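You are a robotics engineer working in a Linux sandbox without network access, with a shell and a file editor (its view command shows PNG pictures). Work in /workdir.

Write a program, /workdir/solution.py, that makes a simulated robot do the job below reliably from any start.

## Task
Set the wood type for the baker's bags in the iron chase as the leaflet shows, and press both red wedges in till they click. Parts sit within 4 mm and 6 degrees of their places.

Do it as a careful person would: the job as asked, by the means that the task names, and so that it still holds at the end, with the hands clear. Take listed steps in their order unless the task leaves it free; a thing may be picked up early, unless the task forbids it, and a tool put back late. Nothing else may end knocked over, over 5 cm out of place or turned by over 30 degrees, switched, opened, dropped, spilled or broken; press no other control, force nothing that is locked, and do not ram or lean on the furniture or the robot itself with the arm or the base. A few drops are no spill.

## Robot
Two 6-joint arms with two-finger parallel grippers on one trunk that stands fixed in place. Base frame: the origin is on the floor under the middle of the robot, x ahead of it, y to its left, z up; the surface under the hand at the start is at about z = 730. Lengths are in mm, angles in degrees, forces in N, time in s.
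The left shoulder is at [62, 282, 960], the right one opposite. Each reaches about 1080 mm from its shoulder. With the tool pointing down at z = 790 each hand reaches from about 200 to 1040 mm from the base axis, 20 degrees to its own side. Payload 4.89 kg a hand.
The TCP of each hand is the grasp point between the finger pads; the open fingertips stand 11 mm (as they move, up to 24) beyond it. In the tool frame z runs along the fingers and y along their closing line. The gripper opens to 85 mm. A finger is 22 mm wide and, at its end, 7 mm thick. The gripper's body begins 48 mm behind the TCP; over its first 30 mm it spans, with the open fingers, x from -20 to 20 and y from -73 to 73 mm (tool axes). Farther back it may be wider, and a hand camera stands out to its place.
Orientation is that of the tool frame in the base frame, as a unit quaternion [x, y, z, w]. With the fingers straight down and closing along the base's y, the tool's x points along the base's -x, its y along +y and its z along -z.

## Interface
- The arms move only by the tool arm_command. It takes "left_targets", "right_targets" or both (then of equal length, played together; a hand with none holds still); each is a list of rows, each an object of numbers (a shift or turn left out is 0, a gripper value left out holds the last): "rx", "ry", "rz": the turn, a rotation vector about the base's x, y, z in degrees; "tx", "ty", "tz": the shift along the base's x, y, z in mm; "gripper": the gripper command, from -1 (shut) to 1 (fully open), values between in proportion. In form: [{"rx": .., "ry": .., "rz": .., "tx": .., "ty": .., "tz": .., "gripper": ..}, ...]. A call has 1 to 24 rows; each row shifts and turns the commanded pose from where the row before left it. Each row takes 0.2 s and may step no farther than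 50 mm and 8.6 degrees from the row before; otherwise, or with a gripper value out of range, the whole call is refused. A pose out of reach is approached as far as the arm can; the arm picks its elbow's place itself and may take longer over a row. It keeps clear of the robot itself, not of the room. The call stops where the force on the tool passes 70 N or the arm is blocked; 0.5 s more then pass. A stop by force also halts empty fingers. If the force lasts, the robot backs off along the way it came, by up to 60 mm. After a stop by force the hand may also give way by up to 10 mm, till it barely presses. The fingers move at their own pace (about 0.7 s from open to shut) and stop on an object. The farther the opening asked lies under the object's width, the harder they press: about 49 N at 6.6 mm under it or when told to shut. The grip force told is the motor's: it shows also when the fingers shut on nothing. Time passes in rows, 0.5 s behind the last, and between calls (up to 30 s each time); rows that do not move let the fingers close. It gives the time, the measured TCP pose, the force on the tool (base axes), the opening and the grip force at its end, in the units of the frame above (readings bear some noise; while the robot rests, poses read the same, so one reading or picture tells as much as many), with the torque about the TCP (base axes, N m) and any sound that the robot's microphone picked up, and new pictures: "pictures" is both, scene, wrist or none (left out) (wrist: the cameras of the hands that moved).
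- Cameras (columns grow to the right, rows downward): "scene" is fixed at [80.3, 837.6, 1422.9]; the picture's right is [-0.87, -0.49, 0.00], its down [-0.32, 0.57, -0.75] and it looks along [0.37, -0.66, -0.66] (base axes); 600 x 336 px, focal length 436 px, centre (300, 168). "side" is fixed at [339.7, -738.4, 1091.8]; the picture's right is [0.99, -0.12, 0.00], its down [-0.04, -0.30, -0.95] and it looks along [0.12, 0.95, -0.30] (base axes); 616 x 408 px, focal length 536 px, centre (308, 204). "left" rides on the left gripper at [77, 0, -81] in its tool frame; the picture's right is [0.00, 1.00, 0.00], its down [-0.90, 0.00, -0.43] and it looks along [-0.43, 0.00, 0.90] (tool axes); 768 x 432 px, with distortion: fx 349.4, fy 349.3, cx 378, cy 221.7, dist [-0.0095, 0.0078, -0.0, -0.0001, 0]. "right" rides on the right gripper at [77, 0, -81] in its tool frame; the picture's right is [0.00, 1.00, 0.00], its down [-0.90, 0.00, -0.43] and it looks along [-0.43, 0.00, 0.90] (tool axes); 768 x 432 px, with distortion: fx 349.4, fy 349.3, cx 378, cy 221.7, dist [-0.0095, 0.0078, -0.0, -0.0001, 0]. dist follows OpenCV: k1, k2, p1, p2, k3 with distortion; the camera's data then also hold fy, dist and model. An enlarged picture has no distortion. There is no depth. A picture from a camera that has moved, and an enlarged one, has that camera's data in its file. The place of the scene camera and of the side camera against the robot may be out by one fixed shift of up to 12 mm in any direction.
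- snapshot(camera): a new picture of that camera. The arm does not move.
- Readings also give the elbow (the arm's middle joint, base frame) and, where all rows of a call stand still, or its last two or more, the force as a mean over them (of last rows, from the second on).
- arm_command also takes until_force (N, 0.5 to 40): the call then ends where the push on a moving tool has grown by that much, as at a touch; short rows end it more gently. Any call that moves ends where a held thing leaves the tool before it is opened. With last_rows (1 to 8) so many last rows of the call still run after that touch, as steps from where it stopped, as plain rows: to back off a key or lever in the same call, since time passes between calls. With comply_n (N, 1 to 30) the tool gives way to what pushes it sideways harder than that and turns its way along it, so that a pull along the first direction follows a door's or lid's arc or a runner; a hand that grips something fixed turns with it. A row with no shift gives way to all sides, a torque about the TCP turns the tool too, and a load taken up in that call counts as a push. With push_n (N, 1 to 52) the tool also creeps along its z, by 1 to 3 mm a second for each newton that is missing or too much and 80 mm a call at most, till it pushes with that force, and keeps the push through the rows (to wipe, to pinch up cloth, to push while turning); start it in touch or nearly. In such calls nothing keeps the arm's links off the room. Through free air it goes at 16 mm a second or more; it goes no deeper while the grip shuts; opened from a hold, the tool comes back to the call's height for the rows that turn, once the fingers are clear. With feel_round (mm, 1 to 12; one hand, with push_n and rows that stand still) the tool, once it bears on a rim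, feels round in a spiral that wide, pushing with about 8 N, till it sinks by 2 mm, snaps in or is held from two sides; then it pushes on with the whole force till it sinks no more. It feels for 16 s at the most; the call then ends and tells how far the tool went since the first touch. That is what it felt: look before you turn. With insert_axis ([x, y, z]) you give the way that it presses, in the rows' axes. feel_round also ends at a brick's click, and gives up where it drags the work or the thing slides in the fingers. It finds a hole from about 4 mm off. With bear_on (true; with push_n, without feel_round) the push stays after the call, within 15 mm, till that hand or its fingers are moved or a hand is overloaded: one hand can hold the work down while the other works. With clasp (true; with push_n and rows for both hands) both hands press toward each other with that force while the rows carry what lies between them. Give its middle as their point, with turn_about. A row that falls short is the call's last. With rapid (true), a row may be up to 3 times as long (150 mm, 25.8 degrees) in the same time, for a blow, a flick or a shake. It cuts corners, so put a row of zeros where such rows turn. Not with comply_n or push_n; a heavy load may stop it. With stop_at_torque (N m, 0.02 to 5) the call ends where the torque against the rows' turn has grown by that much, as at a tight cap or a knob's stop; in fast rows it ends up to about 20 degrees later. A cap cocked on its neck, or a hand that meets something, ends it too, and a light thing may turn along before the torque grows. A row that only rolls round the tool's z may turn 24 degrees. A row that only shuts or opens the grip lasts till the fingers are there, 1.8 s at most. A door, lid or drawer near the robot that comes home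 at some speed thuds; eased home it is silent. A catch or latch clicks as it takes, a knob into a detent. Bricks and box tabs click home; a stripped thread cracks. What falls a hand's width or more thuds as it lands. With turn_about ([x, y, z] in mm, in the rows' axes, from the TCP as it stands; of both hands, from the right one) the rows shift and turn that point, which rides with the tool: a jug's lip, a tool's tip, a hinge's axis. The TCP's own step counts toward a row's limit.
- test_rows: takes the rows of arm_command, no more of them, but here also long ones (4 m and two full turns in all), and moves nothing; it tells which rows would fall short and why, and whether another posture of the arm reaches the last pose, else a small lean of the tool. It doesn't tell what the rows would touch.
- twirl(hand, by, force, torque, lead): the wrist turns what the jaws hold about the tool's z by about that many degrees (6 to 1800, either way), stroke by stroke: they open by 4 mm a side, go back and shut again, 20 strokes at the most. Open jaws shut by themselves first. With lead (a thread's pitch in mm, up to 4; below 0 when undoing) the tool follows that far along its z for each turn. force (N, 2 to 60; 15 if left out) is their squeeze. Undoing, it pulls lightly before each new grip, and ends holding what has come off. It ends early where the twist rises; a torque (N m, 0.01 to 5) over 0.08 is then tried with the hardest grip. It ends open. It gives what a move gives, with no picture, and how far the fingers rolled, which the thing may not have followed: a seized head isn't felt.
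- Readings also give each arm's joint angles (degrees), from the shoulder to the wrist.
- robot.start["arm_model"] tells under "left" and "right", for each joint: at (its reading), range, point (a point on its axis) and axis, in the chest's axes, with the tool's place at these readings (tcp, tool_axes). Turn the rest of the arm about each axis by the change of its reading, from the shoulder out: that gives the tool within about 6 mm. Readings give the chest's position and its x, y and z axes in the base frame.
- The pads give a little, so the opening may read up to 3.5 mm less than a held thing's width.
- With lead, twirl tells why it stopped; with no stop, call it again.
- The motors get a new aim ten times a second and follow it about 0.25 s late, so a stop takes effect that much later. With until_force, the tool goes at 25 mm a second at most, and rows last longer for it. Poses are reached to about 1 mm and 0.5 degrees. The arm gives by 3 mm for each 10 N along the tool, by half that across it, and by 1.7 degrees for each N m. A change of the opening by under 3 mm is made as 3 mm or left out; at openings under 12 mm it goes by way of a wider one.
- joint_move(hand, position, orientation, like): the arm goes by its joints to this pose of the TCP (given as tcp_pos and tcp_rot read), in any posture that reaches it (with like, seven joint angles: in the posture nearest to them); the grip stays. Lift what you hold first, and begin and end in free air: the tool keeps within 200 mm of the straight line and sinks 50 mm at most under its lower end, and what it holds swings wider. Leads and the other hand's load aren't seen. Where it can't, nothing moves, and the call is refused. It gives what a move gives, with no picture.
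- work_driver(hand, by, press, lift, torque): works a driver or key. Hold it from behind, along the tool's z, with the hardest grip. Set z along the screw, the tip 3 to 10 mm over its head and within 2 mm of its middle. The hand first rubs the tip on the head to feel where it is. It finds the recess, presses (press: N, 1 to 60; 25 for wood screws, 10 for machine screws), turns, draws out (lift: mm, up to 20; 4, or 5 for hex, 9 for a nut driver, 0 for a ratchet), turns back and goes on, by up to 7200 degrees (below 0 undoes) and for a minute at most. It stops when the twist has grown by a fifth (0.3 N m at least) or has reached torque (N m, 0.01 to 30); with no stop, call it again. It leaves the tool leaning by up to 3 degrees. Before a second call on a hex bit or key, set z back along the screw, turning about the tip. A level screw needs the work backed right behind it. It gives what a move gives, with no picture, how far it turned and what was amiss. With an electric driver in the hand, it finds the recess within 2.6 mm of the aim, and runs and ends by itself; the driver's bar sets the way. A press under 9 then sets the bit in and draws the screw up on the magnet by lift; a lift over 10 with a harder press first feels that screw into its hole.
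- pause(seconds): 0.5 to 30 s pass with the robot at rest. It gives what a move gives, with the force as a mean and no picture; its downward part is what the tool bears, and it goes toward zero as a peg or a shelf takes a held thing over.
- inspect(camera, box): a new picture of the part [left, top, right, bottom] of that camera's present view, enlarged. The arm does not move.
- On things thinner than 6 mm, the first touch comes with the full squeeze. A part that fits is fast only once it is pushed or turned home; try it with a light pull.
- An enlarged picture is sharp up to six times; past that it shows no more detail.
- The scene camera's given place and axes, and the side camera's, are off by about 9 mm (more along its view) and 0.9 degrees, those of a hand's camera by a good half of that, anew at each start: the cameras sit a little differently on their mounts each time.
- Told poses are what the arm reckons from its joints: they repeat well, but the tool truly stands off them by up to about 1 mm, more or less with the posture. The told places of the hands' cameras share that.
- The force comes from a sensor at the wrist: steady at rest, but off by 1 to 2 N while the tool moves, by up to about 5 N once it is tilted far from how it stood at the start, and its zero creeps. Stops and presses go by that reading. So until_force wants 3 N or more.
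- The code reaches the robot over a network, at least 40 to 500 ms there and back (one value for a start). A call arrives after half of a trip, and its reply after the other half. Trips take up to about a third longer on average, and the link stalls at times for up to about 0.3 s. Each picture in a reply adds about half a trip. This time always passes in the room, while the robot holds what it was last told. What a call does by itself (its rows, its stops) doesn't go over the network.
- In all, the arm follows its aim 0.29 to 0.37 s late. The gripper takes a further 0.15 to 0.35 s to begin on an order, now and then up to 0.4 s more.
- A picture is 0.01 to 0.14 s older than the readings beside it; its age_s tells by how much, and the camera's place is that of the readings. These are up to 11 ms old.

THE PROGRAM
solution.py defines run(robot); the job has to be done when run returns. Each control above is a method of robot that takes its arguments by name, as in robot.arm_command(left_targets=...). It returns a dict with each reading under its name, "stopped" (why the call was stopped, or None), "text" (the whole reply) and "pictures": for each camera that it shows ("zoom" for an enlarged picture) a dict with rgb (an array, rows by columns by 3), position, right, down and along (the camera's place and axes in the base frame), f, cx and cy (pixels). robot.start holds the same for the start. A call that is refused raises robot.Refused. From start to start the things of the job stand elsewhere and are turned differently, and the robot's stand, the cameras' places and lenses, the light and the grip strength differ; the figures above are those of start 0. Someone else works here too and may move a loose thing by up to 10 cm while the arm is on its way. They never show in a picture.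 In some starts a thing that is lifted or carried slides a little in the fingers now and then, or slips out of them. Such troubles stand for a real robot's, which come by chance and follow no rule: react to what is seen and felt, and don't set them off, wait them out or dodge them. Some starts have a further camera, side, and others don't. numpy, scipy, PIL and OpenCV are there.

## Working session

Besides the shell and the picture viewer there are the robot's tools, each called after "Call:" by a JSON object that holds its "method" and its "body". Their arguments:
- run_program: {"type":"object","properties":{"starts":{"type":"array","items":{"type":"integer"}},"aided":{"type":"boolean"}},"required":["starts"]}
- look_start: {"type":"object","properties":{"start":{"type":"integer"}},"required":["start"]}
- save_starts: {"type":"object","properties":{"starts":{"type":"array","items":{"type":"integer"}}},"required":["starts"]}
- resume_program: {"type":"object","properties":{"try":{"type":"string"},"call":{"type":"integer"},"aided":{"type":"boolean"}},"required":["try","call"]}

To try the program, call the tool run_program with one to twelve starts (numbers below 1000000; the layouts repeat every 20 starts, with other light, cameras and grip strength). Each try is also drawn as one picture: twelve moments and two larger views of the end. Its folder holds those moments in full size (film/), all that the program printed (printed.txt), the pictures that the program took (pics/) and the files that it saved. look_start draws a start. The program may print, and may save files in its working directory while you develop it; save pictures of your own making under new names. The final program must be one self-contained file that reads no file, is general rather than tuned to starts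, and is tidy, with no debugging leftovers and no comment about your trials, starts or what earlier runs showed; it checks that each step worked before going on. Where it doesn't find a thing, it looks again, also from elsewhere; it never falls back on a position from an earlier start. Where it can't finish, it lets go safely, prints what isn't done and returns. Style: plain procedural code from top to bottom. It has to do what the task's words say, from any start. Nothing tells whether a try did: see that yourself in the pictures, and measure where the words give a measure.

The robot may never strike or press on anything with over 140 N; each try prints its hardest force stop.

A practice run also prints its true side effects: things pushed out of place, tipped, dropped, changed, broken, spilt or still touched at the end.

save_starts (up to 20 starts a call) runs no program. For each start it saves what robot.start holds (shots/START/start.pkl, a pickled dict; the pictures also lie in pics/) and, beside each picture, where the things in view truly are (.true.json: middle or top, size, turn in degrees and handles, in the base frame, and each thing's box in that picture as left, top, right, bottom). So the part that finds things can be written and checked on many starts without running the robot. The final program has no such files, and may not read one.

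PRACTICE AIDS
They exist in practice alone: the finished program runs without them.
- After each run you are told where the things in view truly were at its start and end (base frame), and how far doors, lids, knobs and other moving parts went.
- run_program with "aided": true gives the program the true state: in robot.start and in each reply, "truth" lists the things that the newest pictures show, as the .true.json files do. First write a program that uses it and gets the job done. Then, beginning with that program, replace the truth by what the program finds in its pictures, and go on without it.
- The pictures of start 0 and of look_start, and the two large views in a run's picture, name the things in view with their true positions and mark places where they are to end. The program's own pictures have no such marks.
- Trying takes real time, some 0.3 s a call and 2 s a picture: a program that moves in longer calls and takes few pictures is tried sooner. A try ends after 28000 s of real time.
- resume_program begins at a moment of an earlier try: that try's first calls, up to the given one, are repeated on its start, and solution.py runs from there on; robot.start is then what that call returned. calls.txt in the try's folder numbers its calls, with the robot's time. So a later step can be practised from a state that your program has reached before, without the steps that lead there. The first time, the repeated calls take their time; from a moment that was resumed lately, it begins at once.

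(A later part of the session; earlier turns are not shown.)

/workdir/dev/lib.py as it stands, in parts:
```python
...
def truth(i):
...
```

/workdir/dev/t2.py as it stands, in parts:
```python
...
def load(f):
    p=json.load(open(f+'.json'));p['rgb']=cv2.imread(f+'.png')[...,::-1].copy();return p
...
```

```bash
cd /workdir; cat dev/src/50_survey.py dev/lib.py dev/runner.py dev/rec.py dev/grid.py
```

```text
# ---------------------------------------------------------------- knowing the table

MAP_CELL = 4
MAP_X, MAP_Y = np.arange(100, 1300, MAP_CELL), np.arange(-950, 950, MAP_CELL)


def begin(robot):
    job = dict(robot=robot, reading=robot.start, table=730.0, aim={}, mount={}, gains={}, level={},
               chase=None, things=[], set=[])
    for hand in HANDS:
        picture = robot.start['pictures'][hand]
        job['aim'][hand] = tool_pose(job, hand)
        job['gains'][hand] = white_balance(picture)
        lever = picture['position'] - job['aim'][hand][:3, 3]
        job['mount'][hand] = pose([lever @ picture[axis] for axis in ('right', 'down', 'along')])
    return job


def overview(job, variant=0):
    """Pictures of the whole table from high up; each variant takes them from other places."""
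    views = []
    dx, dy, yaw = ((0, 0, 0), (-40, -110, -20), (40, 110, 20))[variant % 3]
    for hand in HANDS:
        rise(job, hand, 200)
    for hand in HANDS:
        for x, pitch in ((460, 18), (680, 8)):
            target = pointing((x + dx, (290 + dy) * SIDE[hand], job['table'] + 330), yaw * SIDE[hand], pitch)
            move(job, hand, target, grip=85, rest=2, picture=True)
            views.append(dict(last_view(job, hand), hand=hand))
        park(job, hand)
    return views


def solve_mount(job, hand, sightings, level_spread):
    """The camera's mount and the chase's pose that agree with all sightings, and the mean misfit."""
    def unpack(x):
        return job['mount'][hand] @ offset(x[:6]), pose(x[6:9]) @ job['chase'] @ pose(axes='z', angles=x[9])

    def errors(x):
        mount, chase = unpack(x)
        return [edge_errors(view, view['told'] @ mount, chase, *rest) for view, *rest in sightings]

    spreads = np.array([20, 20, 20, 2, 2, 2, 50, 50, level_spread, 20])
    x = np.zeros(10)
    for loss in ('linear', 'cauchy'):
        x = least_squares(lambda y: np.concatenate(errors(y) + [y / spreads]), x, loss=loss, f_scale=0.5).x
    return *unpack(x), max(np.median(abs(left)) for left in errors(x))


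def sight_chase(view, near):
    """The chase's edge points as a picture from a camera not yet measured shows them, or None."""
    model = MODELS['chase']
    start, _ = search([view], model, near, np.eye(4), [span(21, 3), span(21, 3), [0], [0], [0], span(4, 2)], width=2.5)
    T, quality = fit([view], model, about_middle(model, start, np.eye(4)), [10, 10, 10, 1.5, 1.5, 5], (), (5, 3, 1.5, 1))
    edges = visible_edges(view, model, T)
    if quality < 0.5 or len(edges['points']) < 100:
        return None
    seen, found = match_edges(view, edges, T, 0.8)
    return view, dict(edges, points=edges['points'][found], normals=edges['normals'][found]), seen[found]


def measure_camera(job, hand):
    """Measures how the camera sits on the hand, by views of the chase from all round and a touch on its floor."""
    sightings, middle = [], job['chase'][:3, 3]
    ahead = arm_heading(job, hand, pointing(middle, 0))
    for turn, distance in ((-150, 205), (-75, 240), (150, 205), (75, 190), (0, 200)):
        target = viewpoint(job, hand, middle, ahead + turn, distance)
        if target is not None:
            sightings.append(sight_chase(look_from(job, hand, target, grip=85), job['chase']))
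    sightings = [sighting for sighting in sightings if sighting]
    if len(sightings) < 4:
        return False
    mount, chase, misfit = solve_mount(job, hand, sightings, 10)
    if misfit > 0.6:
        return False
    home = unit((shoulder(job, hand) - middle) * (1, 1, 0))
    over = pointing(chase[:3, 3] + 25 * home + (0, 0, fingertip(0) + 9), ahead)
    if not (travel(job, hand, at_height(over, job['table'] + TRAVEL), grip=0)
            and move(job, hand, over, step=5, force=6) and feel(job, hand, (0, 0, -18))):
        return False
    job['mount'][hand] = mount
    job['chase'] = at_height(chase, tool_pose(job, hand)[2, 3] - fingertip(0))
    job['mount'][hand], job['chase'], misfit = solve_mount(job, hand, sightings, 0.005)
    job['table'] = job['level'][hand] = job['chase'][2, 3] - PLATE
    rise(job, hand)
    trace('camera', hand, difference(job['mount'][hand]), 'chase', difference(job['chase']), 'free z', chase[2, 3], 'misfit', misfit, len(sightings))
    return True


def in_chase(job, xy, margin=0):
    return (abs(apply(inv(job['chase']), (*xy, job['table']))[:2]) < np.add((OUTER_X, OUTER_Y), margin)).all()


def note_things(job, view):
    """Brings the list of loose things up to date with a picture."""
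    eye = view['pose'][:3, 3]
    found = [blob for blob in blobs(view, job['table']) if blob['on_table'] and not in_chase(job, blob['xy'], 8)]
    for thing in list(job['things']):
        shade, shown = plan(view, pose((*thing['xy'], job['table'] + 12)), span(8, 2), span(8, 2))
        if shown.all() and is_table(shade).mean() > 0.9:
            forget(job, thing['xy'], 1)
    for blob in found:
        blob['range'] = norm(np.r_[blob['xy'], job['table']] - eye) + norm(blob['xy'] - eye[:2]) + 900 * ~blob['whole']
        if any(thing['family'] == blob['family'] and thing['range'] < blob['range'] + 60
               and norm(thing['xy'] - blob['xy']) < (15 if blob['whole'] else 70) for thing in job['things']):
            continue
        if blob['family'] == 'block':
            readings = read_letter(view, blob['xy'], job['table'])
            blob['readings'] = {letter: (likeness - readings[0][0], likeness, T) for likeness, letter, T in readings}
        job['things'] = [thing for thing in job['things'] if thing['family'] != blob['family']
                         or norm(thing['xy'] - blob['xy']) > (22 if thing['whole'] else 70)] + [blob]


def forget(job, xy, radius=25):
    job['things'] = [thing for thing in job['things'] if norm(thing['xy'] - xy[:2]) > radius]


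def chart_table(job, views):
    """Lists the loose things, and maps where the table is bare and what stands at its back."""
    job['things'], green = [], np.zeros((len(MAP_Y), len(MAP_X)), np.uint8)
    for view in views:
        view['pose'] = view['told'] @ job['mount'][view['hand']]
        note_things(job, view)
        shade, shown = plan(view, pose((0, 0, job['table'])), MAP_X, MAP_Y)
        green |= shown & is_table(shade) & (shade[..., 2] > 0.1)
    green = cv2.morphologyEx(green, cv2.MORPH_OPEN, disc(1))
    cv2.fillConvexPoly(green, map_cells(apply(job['chase'], box((-95, 95), (-90, 90), [0]))[[0, 1, 3, 2]]), 1)
    job['top'] = cv2.morphologyEx(green, cv2.MORPH_CLOSE, disc(10))
    tall = np.uint8((job['top'] == 0) & (MAP_X > job['chase'][0, 3]))
    job['tall'] = np.clip(1.9 * MAP_CELL * cv2.distanceTransform(tall, cv2.DIST_L2, 3), 70 * tall, 290)


def map_cells(points):
    cells = np.int32(np.round((np.asarray(points)[..., :2] - (MAP_X[0], MAP_Y[0])) / MAP_CELL))
    return np.clip(cells, 0, (len(MAP_X) - 1, len(MAP_Y) - 1)).astype(np.int32)


def heights(job):
    """A map of how high things stand over the table."""
    low = np.zeros_like(job['tall'])
    for thing in job['things']:
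        if thing['family'] == 'strip':
            ends = map_cells(apply(pose((*thing['xy'], 0), 'z', thing['yaw']), [(-62, 0, 0), (62, 0, 0)]))
            cv2.line(low, *map(tuple, ends), STRIP_SIDE, 6)
        else:
            cv2.circle(low, tuple(map_cells(thing['xy'])), 7, 28, -1)
    outline = map_cells(apply(job['chase'], box((-92, 92), (-86, 86), [0]))[[0, 1, 3, 2]])
    return np.maximum(cv2.fillConvexPoly(low, outline, PLATE + BLOCK_HEIGHT), job['tall'])


def headroom(job, hand, T, height_map):
    """The least height of the hand and wrist, fingers aside, over what stands under them."""
    shell = 60 * unit(box((-1, 0, 1), (-1, 0, 1), (-1, 0)))
    first, second = wrist_joints(job, hand, T)
    points = np.vstack([apply(T, HAND_OUTLINE), first + shell, (first + second) / 2 + shell, second + shell])
    cells = map_cells(points)
    return (points[:, 2] - job['table'] - height_map[cells[:, 1], cells[:, 0]]).min()

import glob,os,sys,pickle,json
_here=os.path.dirname(os.path.abspath(__file__))
for _f in sorted(glob.glob(_here+'/src/*.py')):
    exec(compile(open(_f).read(),_f,'exec'))
np.set_printoptions(precision=2,suppress=True,linewidth=200)
def tool_of(s,h):
    T=pose(s[h+'_tcp_pos']);T[:3,:3]=Rotation.from_quat(s[h+'_tcp_rot']).as_matrix();return T
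def draw(view,items,others=(),im=None):
    if im is None: im=np.clip(view['rgb'],0,255).astype('u1').copy()
    for kind,T in items:
        e=visible_edges(view,MODELS[kind],T,others)
        if len(e['points'])==0: continue
        seen,found=match_edges(view,e,T,.8)
        err=abs(edge_errors(view,view['pose'],T,e,seen))
        for q,f,r in zip(project(view,apply(T,e['points'])),found,err):
            cv2.circle(im,tuple((q*16).astype(int)),16,(0,255,255) if f and r<max(.55,.9/e['scale']) else (255,0,255),-1,cv2.LINE_AA,4)
    return im
def sheet(ims,cols,name='out/a.png',sc=1):
    H=max(i.shape[0] for i in ims);W=max(i.shape[1] for i in ims);rows=(len(ims)+cols-1)//cols
    M=np.zeros((rows*H,cols*W,3),np.uint8)
    for k,i in enumerate(ims):
        r,c=divmod(k,cols);M[r*H:r*H+i.shape[0],c*W:c*W+i.shape[1]]=i
    if sc!=1:M=cv2.resize(M,None,fx=sc,fy=sc,interpolation=cv2.INTER_AREA if sc<1 else cv2.INTER_CUBIC)
    cv2.imwrite(name,M[...,::-1])
def truth(i):
    T={}
    for c in ['scene','side','left','right']:
        for t in json.load(open(f'/workdir/shots/{i}/pics/000_{c}.true.json'))['things']: T[(t['name'],tuple(t['centre']))]=t
    out=[]
    for t in T.values():
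        n=t['name'];k=n.split()[1].upper() if n.startswith('letter') else n.split()[-1]
        out.append((k,np.array(t['centre']),t['yaw']))
    return out
import sys,traceback,time
sys.path.insert(0,'/workdir/dev')
import lib
from rec import Rec
def go(robot,f):
    r=Rec(robot);r.lines=[];lib.REC=r;t=time.time()
    try: f(r)
    except Exception:
        e=traceback.format_exc();r.lines.append(e);print(e[-600:])
    finally:
        r.lines.append('real %.0f cpu %.0f'%(time.time()-t,time.process_time()))
        r.save();open('trace.txt','w').write('\n'.join(r.lines)+'\n')
import pickle,time
class Rec:
    """records replies (without pixels) for offline replay"""
    def __init__(s,robot):
        s.robot=robot;s.start=robot.start;s.Refused=robot.Refused;s.log=[('start',{},s.strip(robot.start))]
    def strip(s,r):
        r=dict(r)
        if r.get('pictures'): r['pictures']={k:{a:b for a,b in p.items() if a!='rgb'} for k,p in r['pictures'].items()}
        return r
    def __getattr__(s,name):
        f=getattr(s.robot,name)
        def call(**kw):
            r=f(**kw);s.log.append((name,kw,s.strip(r)));return r
        return call
    def save(s): pickle.dump(s.log,open('rec.pkl','wb'))
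import cv2,numpy as np,sys
# usage: grid.py out cols scale files...
out=sys.argv[1];cols=int(sys.argv[2]);sc=float(sys.argv[3]);fs=sys.argv[4:]
ims=[]
for f in fs:
    flip=f.endswith('!');f=f.rstrip('!')
    i=cv2.imread(f)
    if flip:i=i[::-1,::-1].copy()
    i=cv2.resize(i,None,fx=sc,fy=sc,interpolation=cv2.INTER_AREA if sc<1 else cv2.INTER_CUBIC)
    cv2.putText(i,f.split('/')[-1][:-4],(4,16),0,0.5,(0,255,255),1)
    ims.append(i)
H=max(i.shape[0] for i in ims);W=max(i.shape[1] for i in ims)
rows=(len(ims)+cols-1)//cols
M=np.zeros((rows*H,cols*W,3),np.uint8)
for k,i in enumerate(ims):
    r,c=divmod(k,cols);M[r*H:r*H+i.shape[0],c*W:c*W+i.shape[1]]=i
cv2.imwrite(out,M)
```

```bash
cd /workdir; cat runs/008_start0/calls.txt | cut -c1-220; python3 -c "
import pickle
L=pickle.load(open('runs/008_start0/rec.pkl','rb'))
for i in range(6,17): print(i,L[i][2]['left_tcp_pos'],L[i][2]['stopped'],L[i][2]['left_ft_force'], L[i][2]['text'][:150].replace('\n',' '))
print(L[15][2].keys())
"; python3 dev/grid.py out/a.png 3 0.6 runs/008_start0/pics/0{09,11,14,15,17}_left.png; python3 -c "
import sys;sys.path.insert(0,'dev')
from lib import *
for i in (0,11):
  for t in truth(i): print(i,t)
"
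```

```text
1 1.7 s arm_command
2 4.0 s arm_command
3 6.5 s arm_command
4 9.0 s arm_command
5 11.2 s arm_command
6 13.6 s arm_command
7 20.4 s arm_command
8 23.7 s arm_command
9 29.4 s arm_command
10 31.3 s arm_command
11 34.6 s arm_command
12 37.9 s arm_command
13 40.0 s arm_command
14 41.9 s arm_command
15 46.2 s arm_command
16 47.9 s arm_command
17 50.4 s arm_command
18 54.5 s arm_command
19 57.8 s arm_command
20 63.5 s arm_command
21 65.4 s arm_command
22 68.7 s arm_command
23 72.0 s arm_command
24 74.1 s arm_command
25 76.8 s arm_command
26 80.3 s arm_command
27 81.8 s arm_command
6 [389.7, 469.8, 990.1] None [-0.9, 0.1, 0.0] t: 13.6 left_tcp_pos: [389.7, 469.8, 990.1] left_tcp_rot: [0.001, 1.0, 0.002, 0.001] left_ft_force: [-0.9, 0.1, 0.0] left_ft_torque: [-0.01, -0.12, 0.
7 [552.9, 117.9, 847.4] None [-0.5, 0.5, 0.2] t: 20.4 left_tcp_pos: [552.9, 117.9, 847.4] left_tcp_rot: [0.991, 0.105, 0.085, -0.007] left_ft_force: [-0.5, 0.5, 0.2] left_mean force: [-0.27, 0.09,
8 [559.7, 122.5, 880.4] None [-0.4, 0.2, -0.4] t: 23.7 left_tcp_pos: [559.7, 122.5, 880.4] left_tcp_rot: [0.721, 0.687, 0.064, -0.06] left_ft_force: [-0.4, 0.2, -0.4] left_mean force: [-0.42, 0.16,
9 [555.4, 124.4, 851.9] None [-0.4, 0.5, 0.5] t: 29.4 left_tcp_pos: [555.4, 124.4, 851.9] left_tcp_rot: [0.764, -0.64, 0.066, 0.058] left_ft_force: [-0.4, 0.5, 0.5] left_ft_torque: [-0.06, -0.03, 
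10 [554.7, 124.7, 847.2] None [-0.6, 0.0, -0.1] t: 31.3 left_tcp_pos: [554.7, 124.7, 847.2] left_tcp_rot: [0.911, -0.403, 0.08, 0.037] left_ft_force: [-0.6, 0.0, -0.1] left_mean force: [-0.54, 0.02,
11 [565.3, 128.7, 831.5] None [-0.2, -0.1, 0.2] t: 34.6 left_tcp_pos: [565.3, 128.7, 831.5] left_tcp_rot: [-0.478, 0.874, -0.042, -0.075] left_ft_force: [-0.2, -0.1, 0.2] left_mean force: [-0.2, -0.
12 [567.3, 116.9, 841.9] None [-0.1, -0.1, -0.1] t: 37.9 left_tcp_pos: [567.3, 116.9, 841.9] left_tcp_rot: [0.155, 0.984, 0.012, -0.086] left_ft_force: [-0.1, -0.1, -0.1] left_mean force: [-0.28, -0.
13 [532.3, 130.2, 826.3] None [-0.2, 0.0, 0.0] t: 40.0 left_tcp_pos: [532.3, 130.2, 826.3] left_tcp_rot: [0.156, 0.988, -0.001, 0.001] left_ft_force: [-0.2, 0.0, 0.0] left_ft_torque: [0.0, -0.02, 0
14 [532.5, 130.4, 801.0] None [-0.3, -0.2, 0.4] t: 41.9 left_tcp_pos: [532.5, 130.4, 801.0] left_tcp_rot: [0.156, 0.988, 0.0, 0.001] left_ft_force: [-0.3, -0.2, 0.4] left_ft_torque: [0.02, -0.04, 0.
15 [532.2, 130.2, 783.0] None [-0.2, -0.1, 0.0] t: 46.2 left_tcp_pos: [532.2, 130.2, 783.0] left_tcp_rot: [0.156, 0.988, 0.0, 0.001] left_ft_force: [-0.2, -0.1, 0.0] left_ft_torque: [0.01, -0.01, 0.
16 [532.3, 130.4, 880.6] None [-0.4, 0.2, 0.2] t: 47.9 left_tcp_pos: [532.3, 130.4, 880.6] left_tcp_rot: [0.156, 0.988, 0.0, 0.001] left_ft_force: [-0.4, 0.2, 0.2] left_ft_torque: [-0.02, -0.06, 0.
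dict_keys(['stopped', 'text', 't', 'left_tcp_pos', 'left_tcp_rot', 'left_ft_force', 'left_ft_torque', 'left_opening', 'left_grip_force', 'left_joint angles', 'left_elbow', 'right_tcp_pos', 'right_tcp_rot', 'right_ft_force', 'right_ft_torque', 'right_opening', 'right_grip_force', 'right_joint angles', 'right_elbow', "left joints allow a turn about the tool's z of", 'chest position', 'chest axes', 'pictures'])
0 ('chase', array([554., 118., 742.]), -80.0)
0 ('F', array([616., 384., 742.]), -174.0)
0 ('R', array([710., 300., 742.]), -124.0)
0 ('E', array([ 439., -213.,  742.]), -74.0)
0 ('S', array([ 663., -121.,  742.]), -90.0)
0 ('H', array([ 610., -263.,  742.]), 135.0)
0 ('strip', array([504., 312., 737.]), 150.0)
0 ('B', array([671., 525., 742.]), 8.0)
0 ('R', array([461., 415., 742.]), 122.0)
0 ('E', array([698., 144., 742.]), -174.0)
0 ('A', array([ 582., -120.,  742.]), 48.0)
0 ('D', array([550., 597., 742.]), -127.0)
0 ('strip', array([ 323., -142.,  737.]), 91.0)
0 ('wedge', array([595., 455., 737.]), 33.0)
0 ('wedge', array([687.,  86., 737.]), 140.0)
0 ('N', array([568., -55., 742.]), -88.0)
11 ('chase', array([816., -43., 742.]), -162.0)
11 ('F', array([668., 363., 742.]), -7.0)
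11 ('R', array([588., 214., 742.]), -2.0)
11 ('E', array([541., -14., 742.]), 19.0)
11 ('S', array([ 880., -235.,  742.]), 122.0)
11 ('H', array([ 664., -153.,  742.]), 92.0)
11 ('strip', array([851., 294., 737.]), 171.0)
11 ('B', array([586., 356., 742.]), -144.0)
11 ('R', array([799., 166., 742.]), 130.0)
11 ('E', array([613., -77., 742.]), -11.0)
11 ('A', array([ 642., -304.,  742.]), -83.0)
11 ('D', array([763., 234., 742.]), -153.0)
11 ('strip', array([ 617., -359.,  737.]), -178.0)
11 ('wedge', array([638., 138., 737.]), 148.0)
11 ('wedge', array([ 637., -480.,  737.]), 7.0)
11 ('N', array([ 718., -205.,  742.]), -88.0)
```

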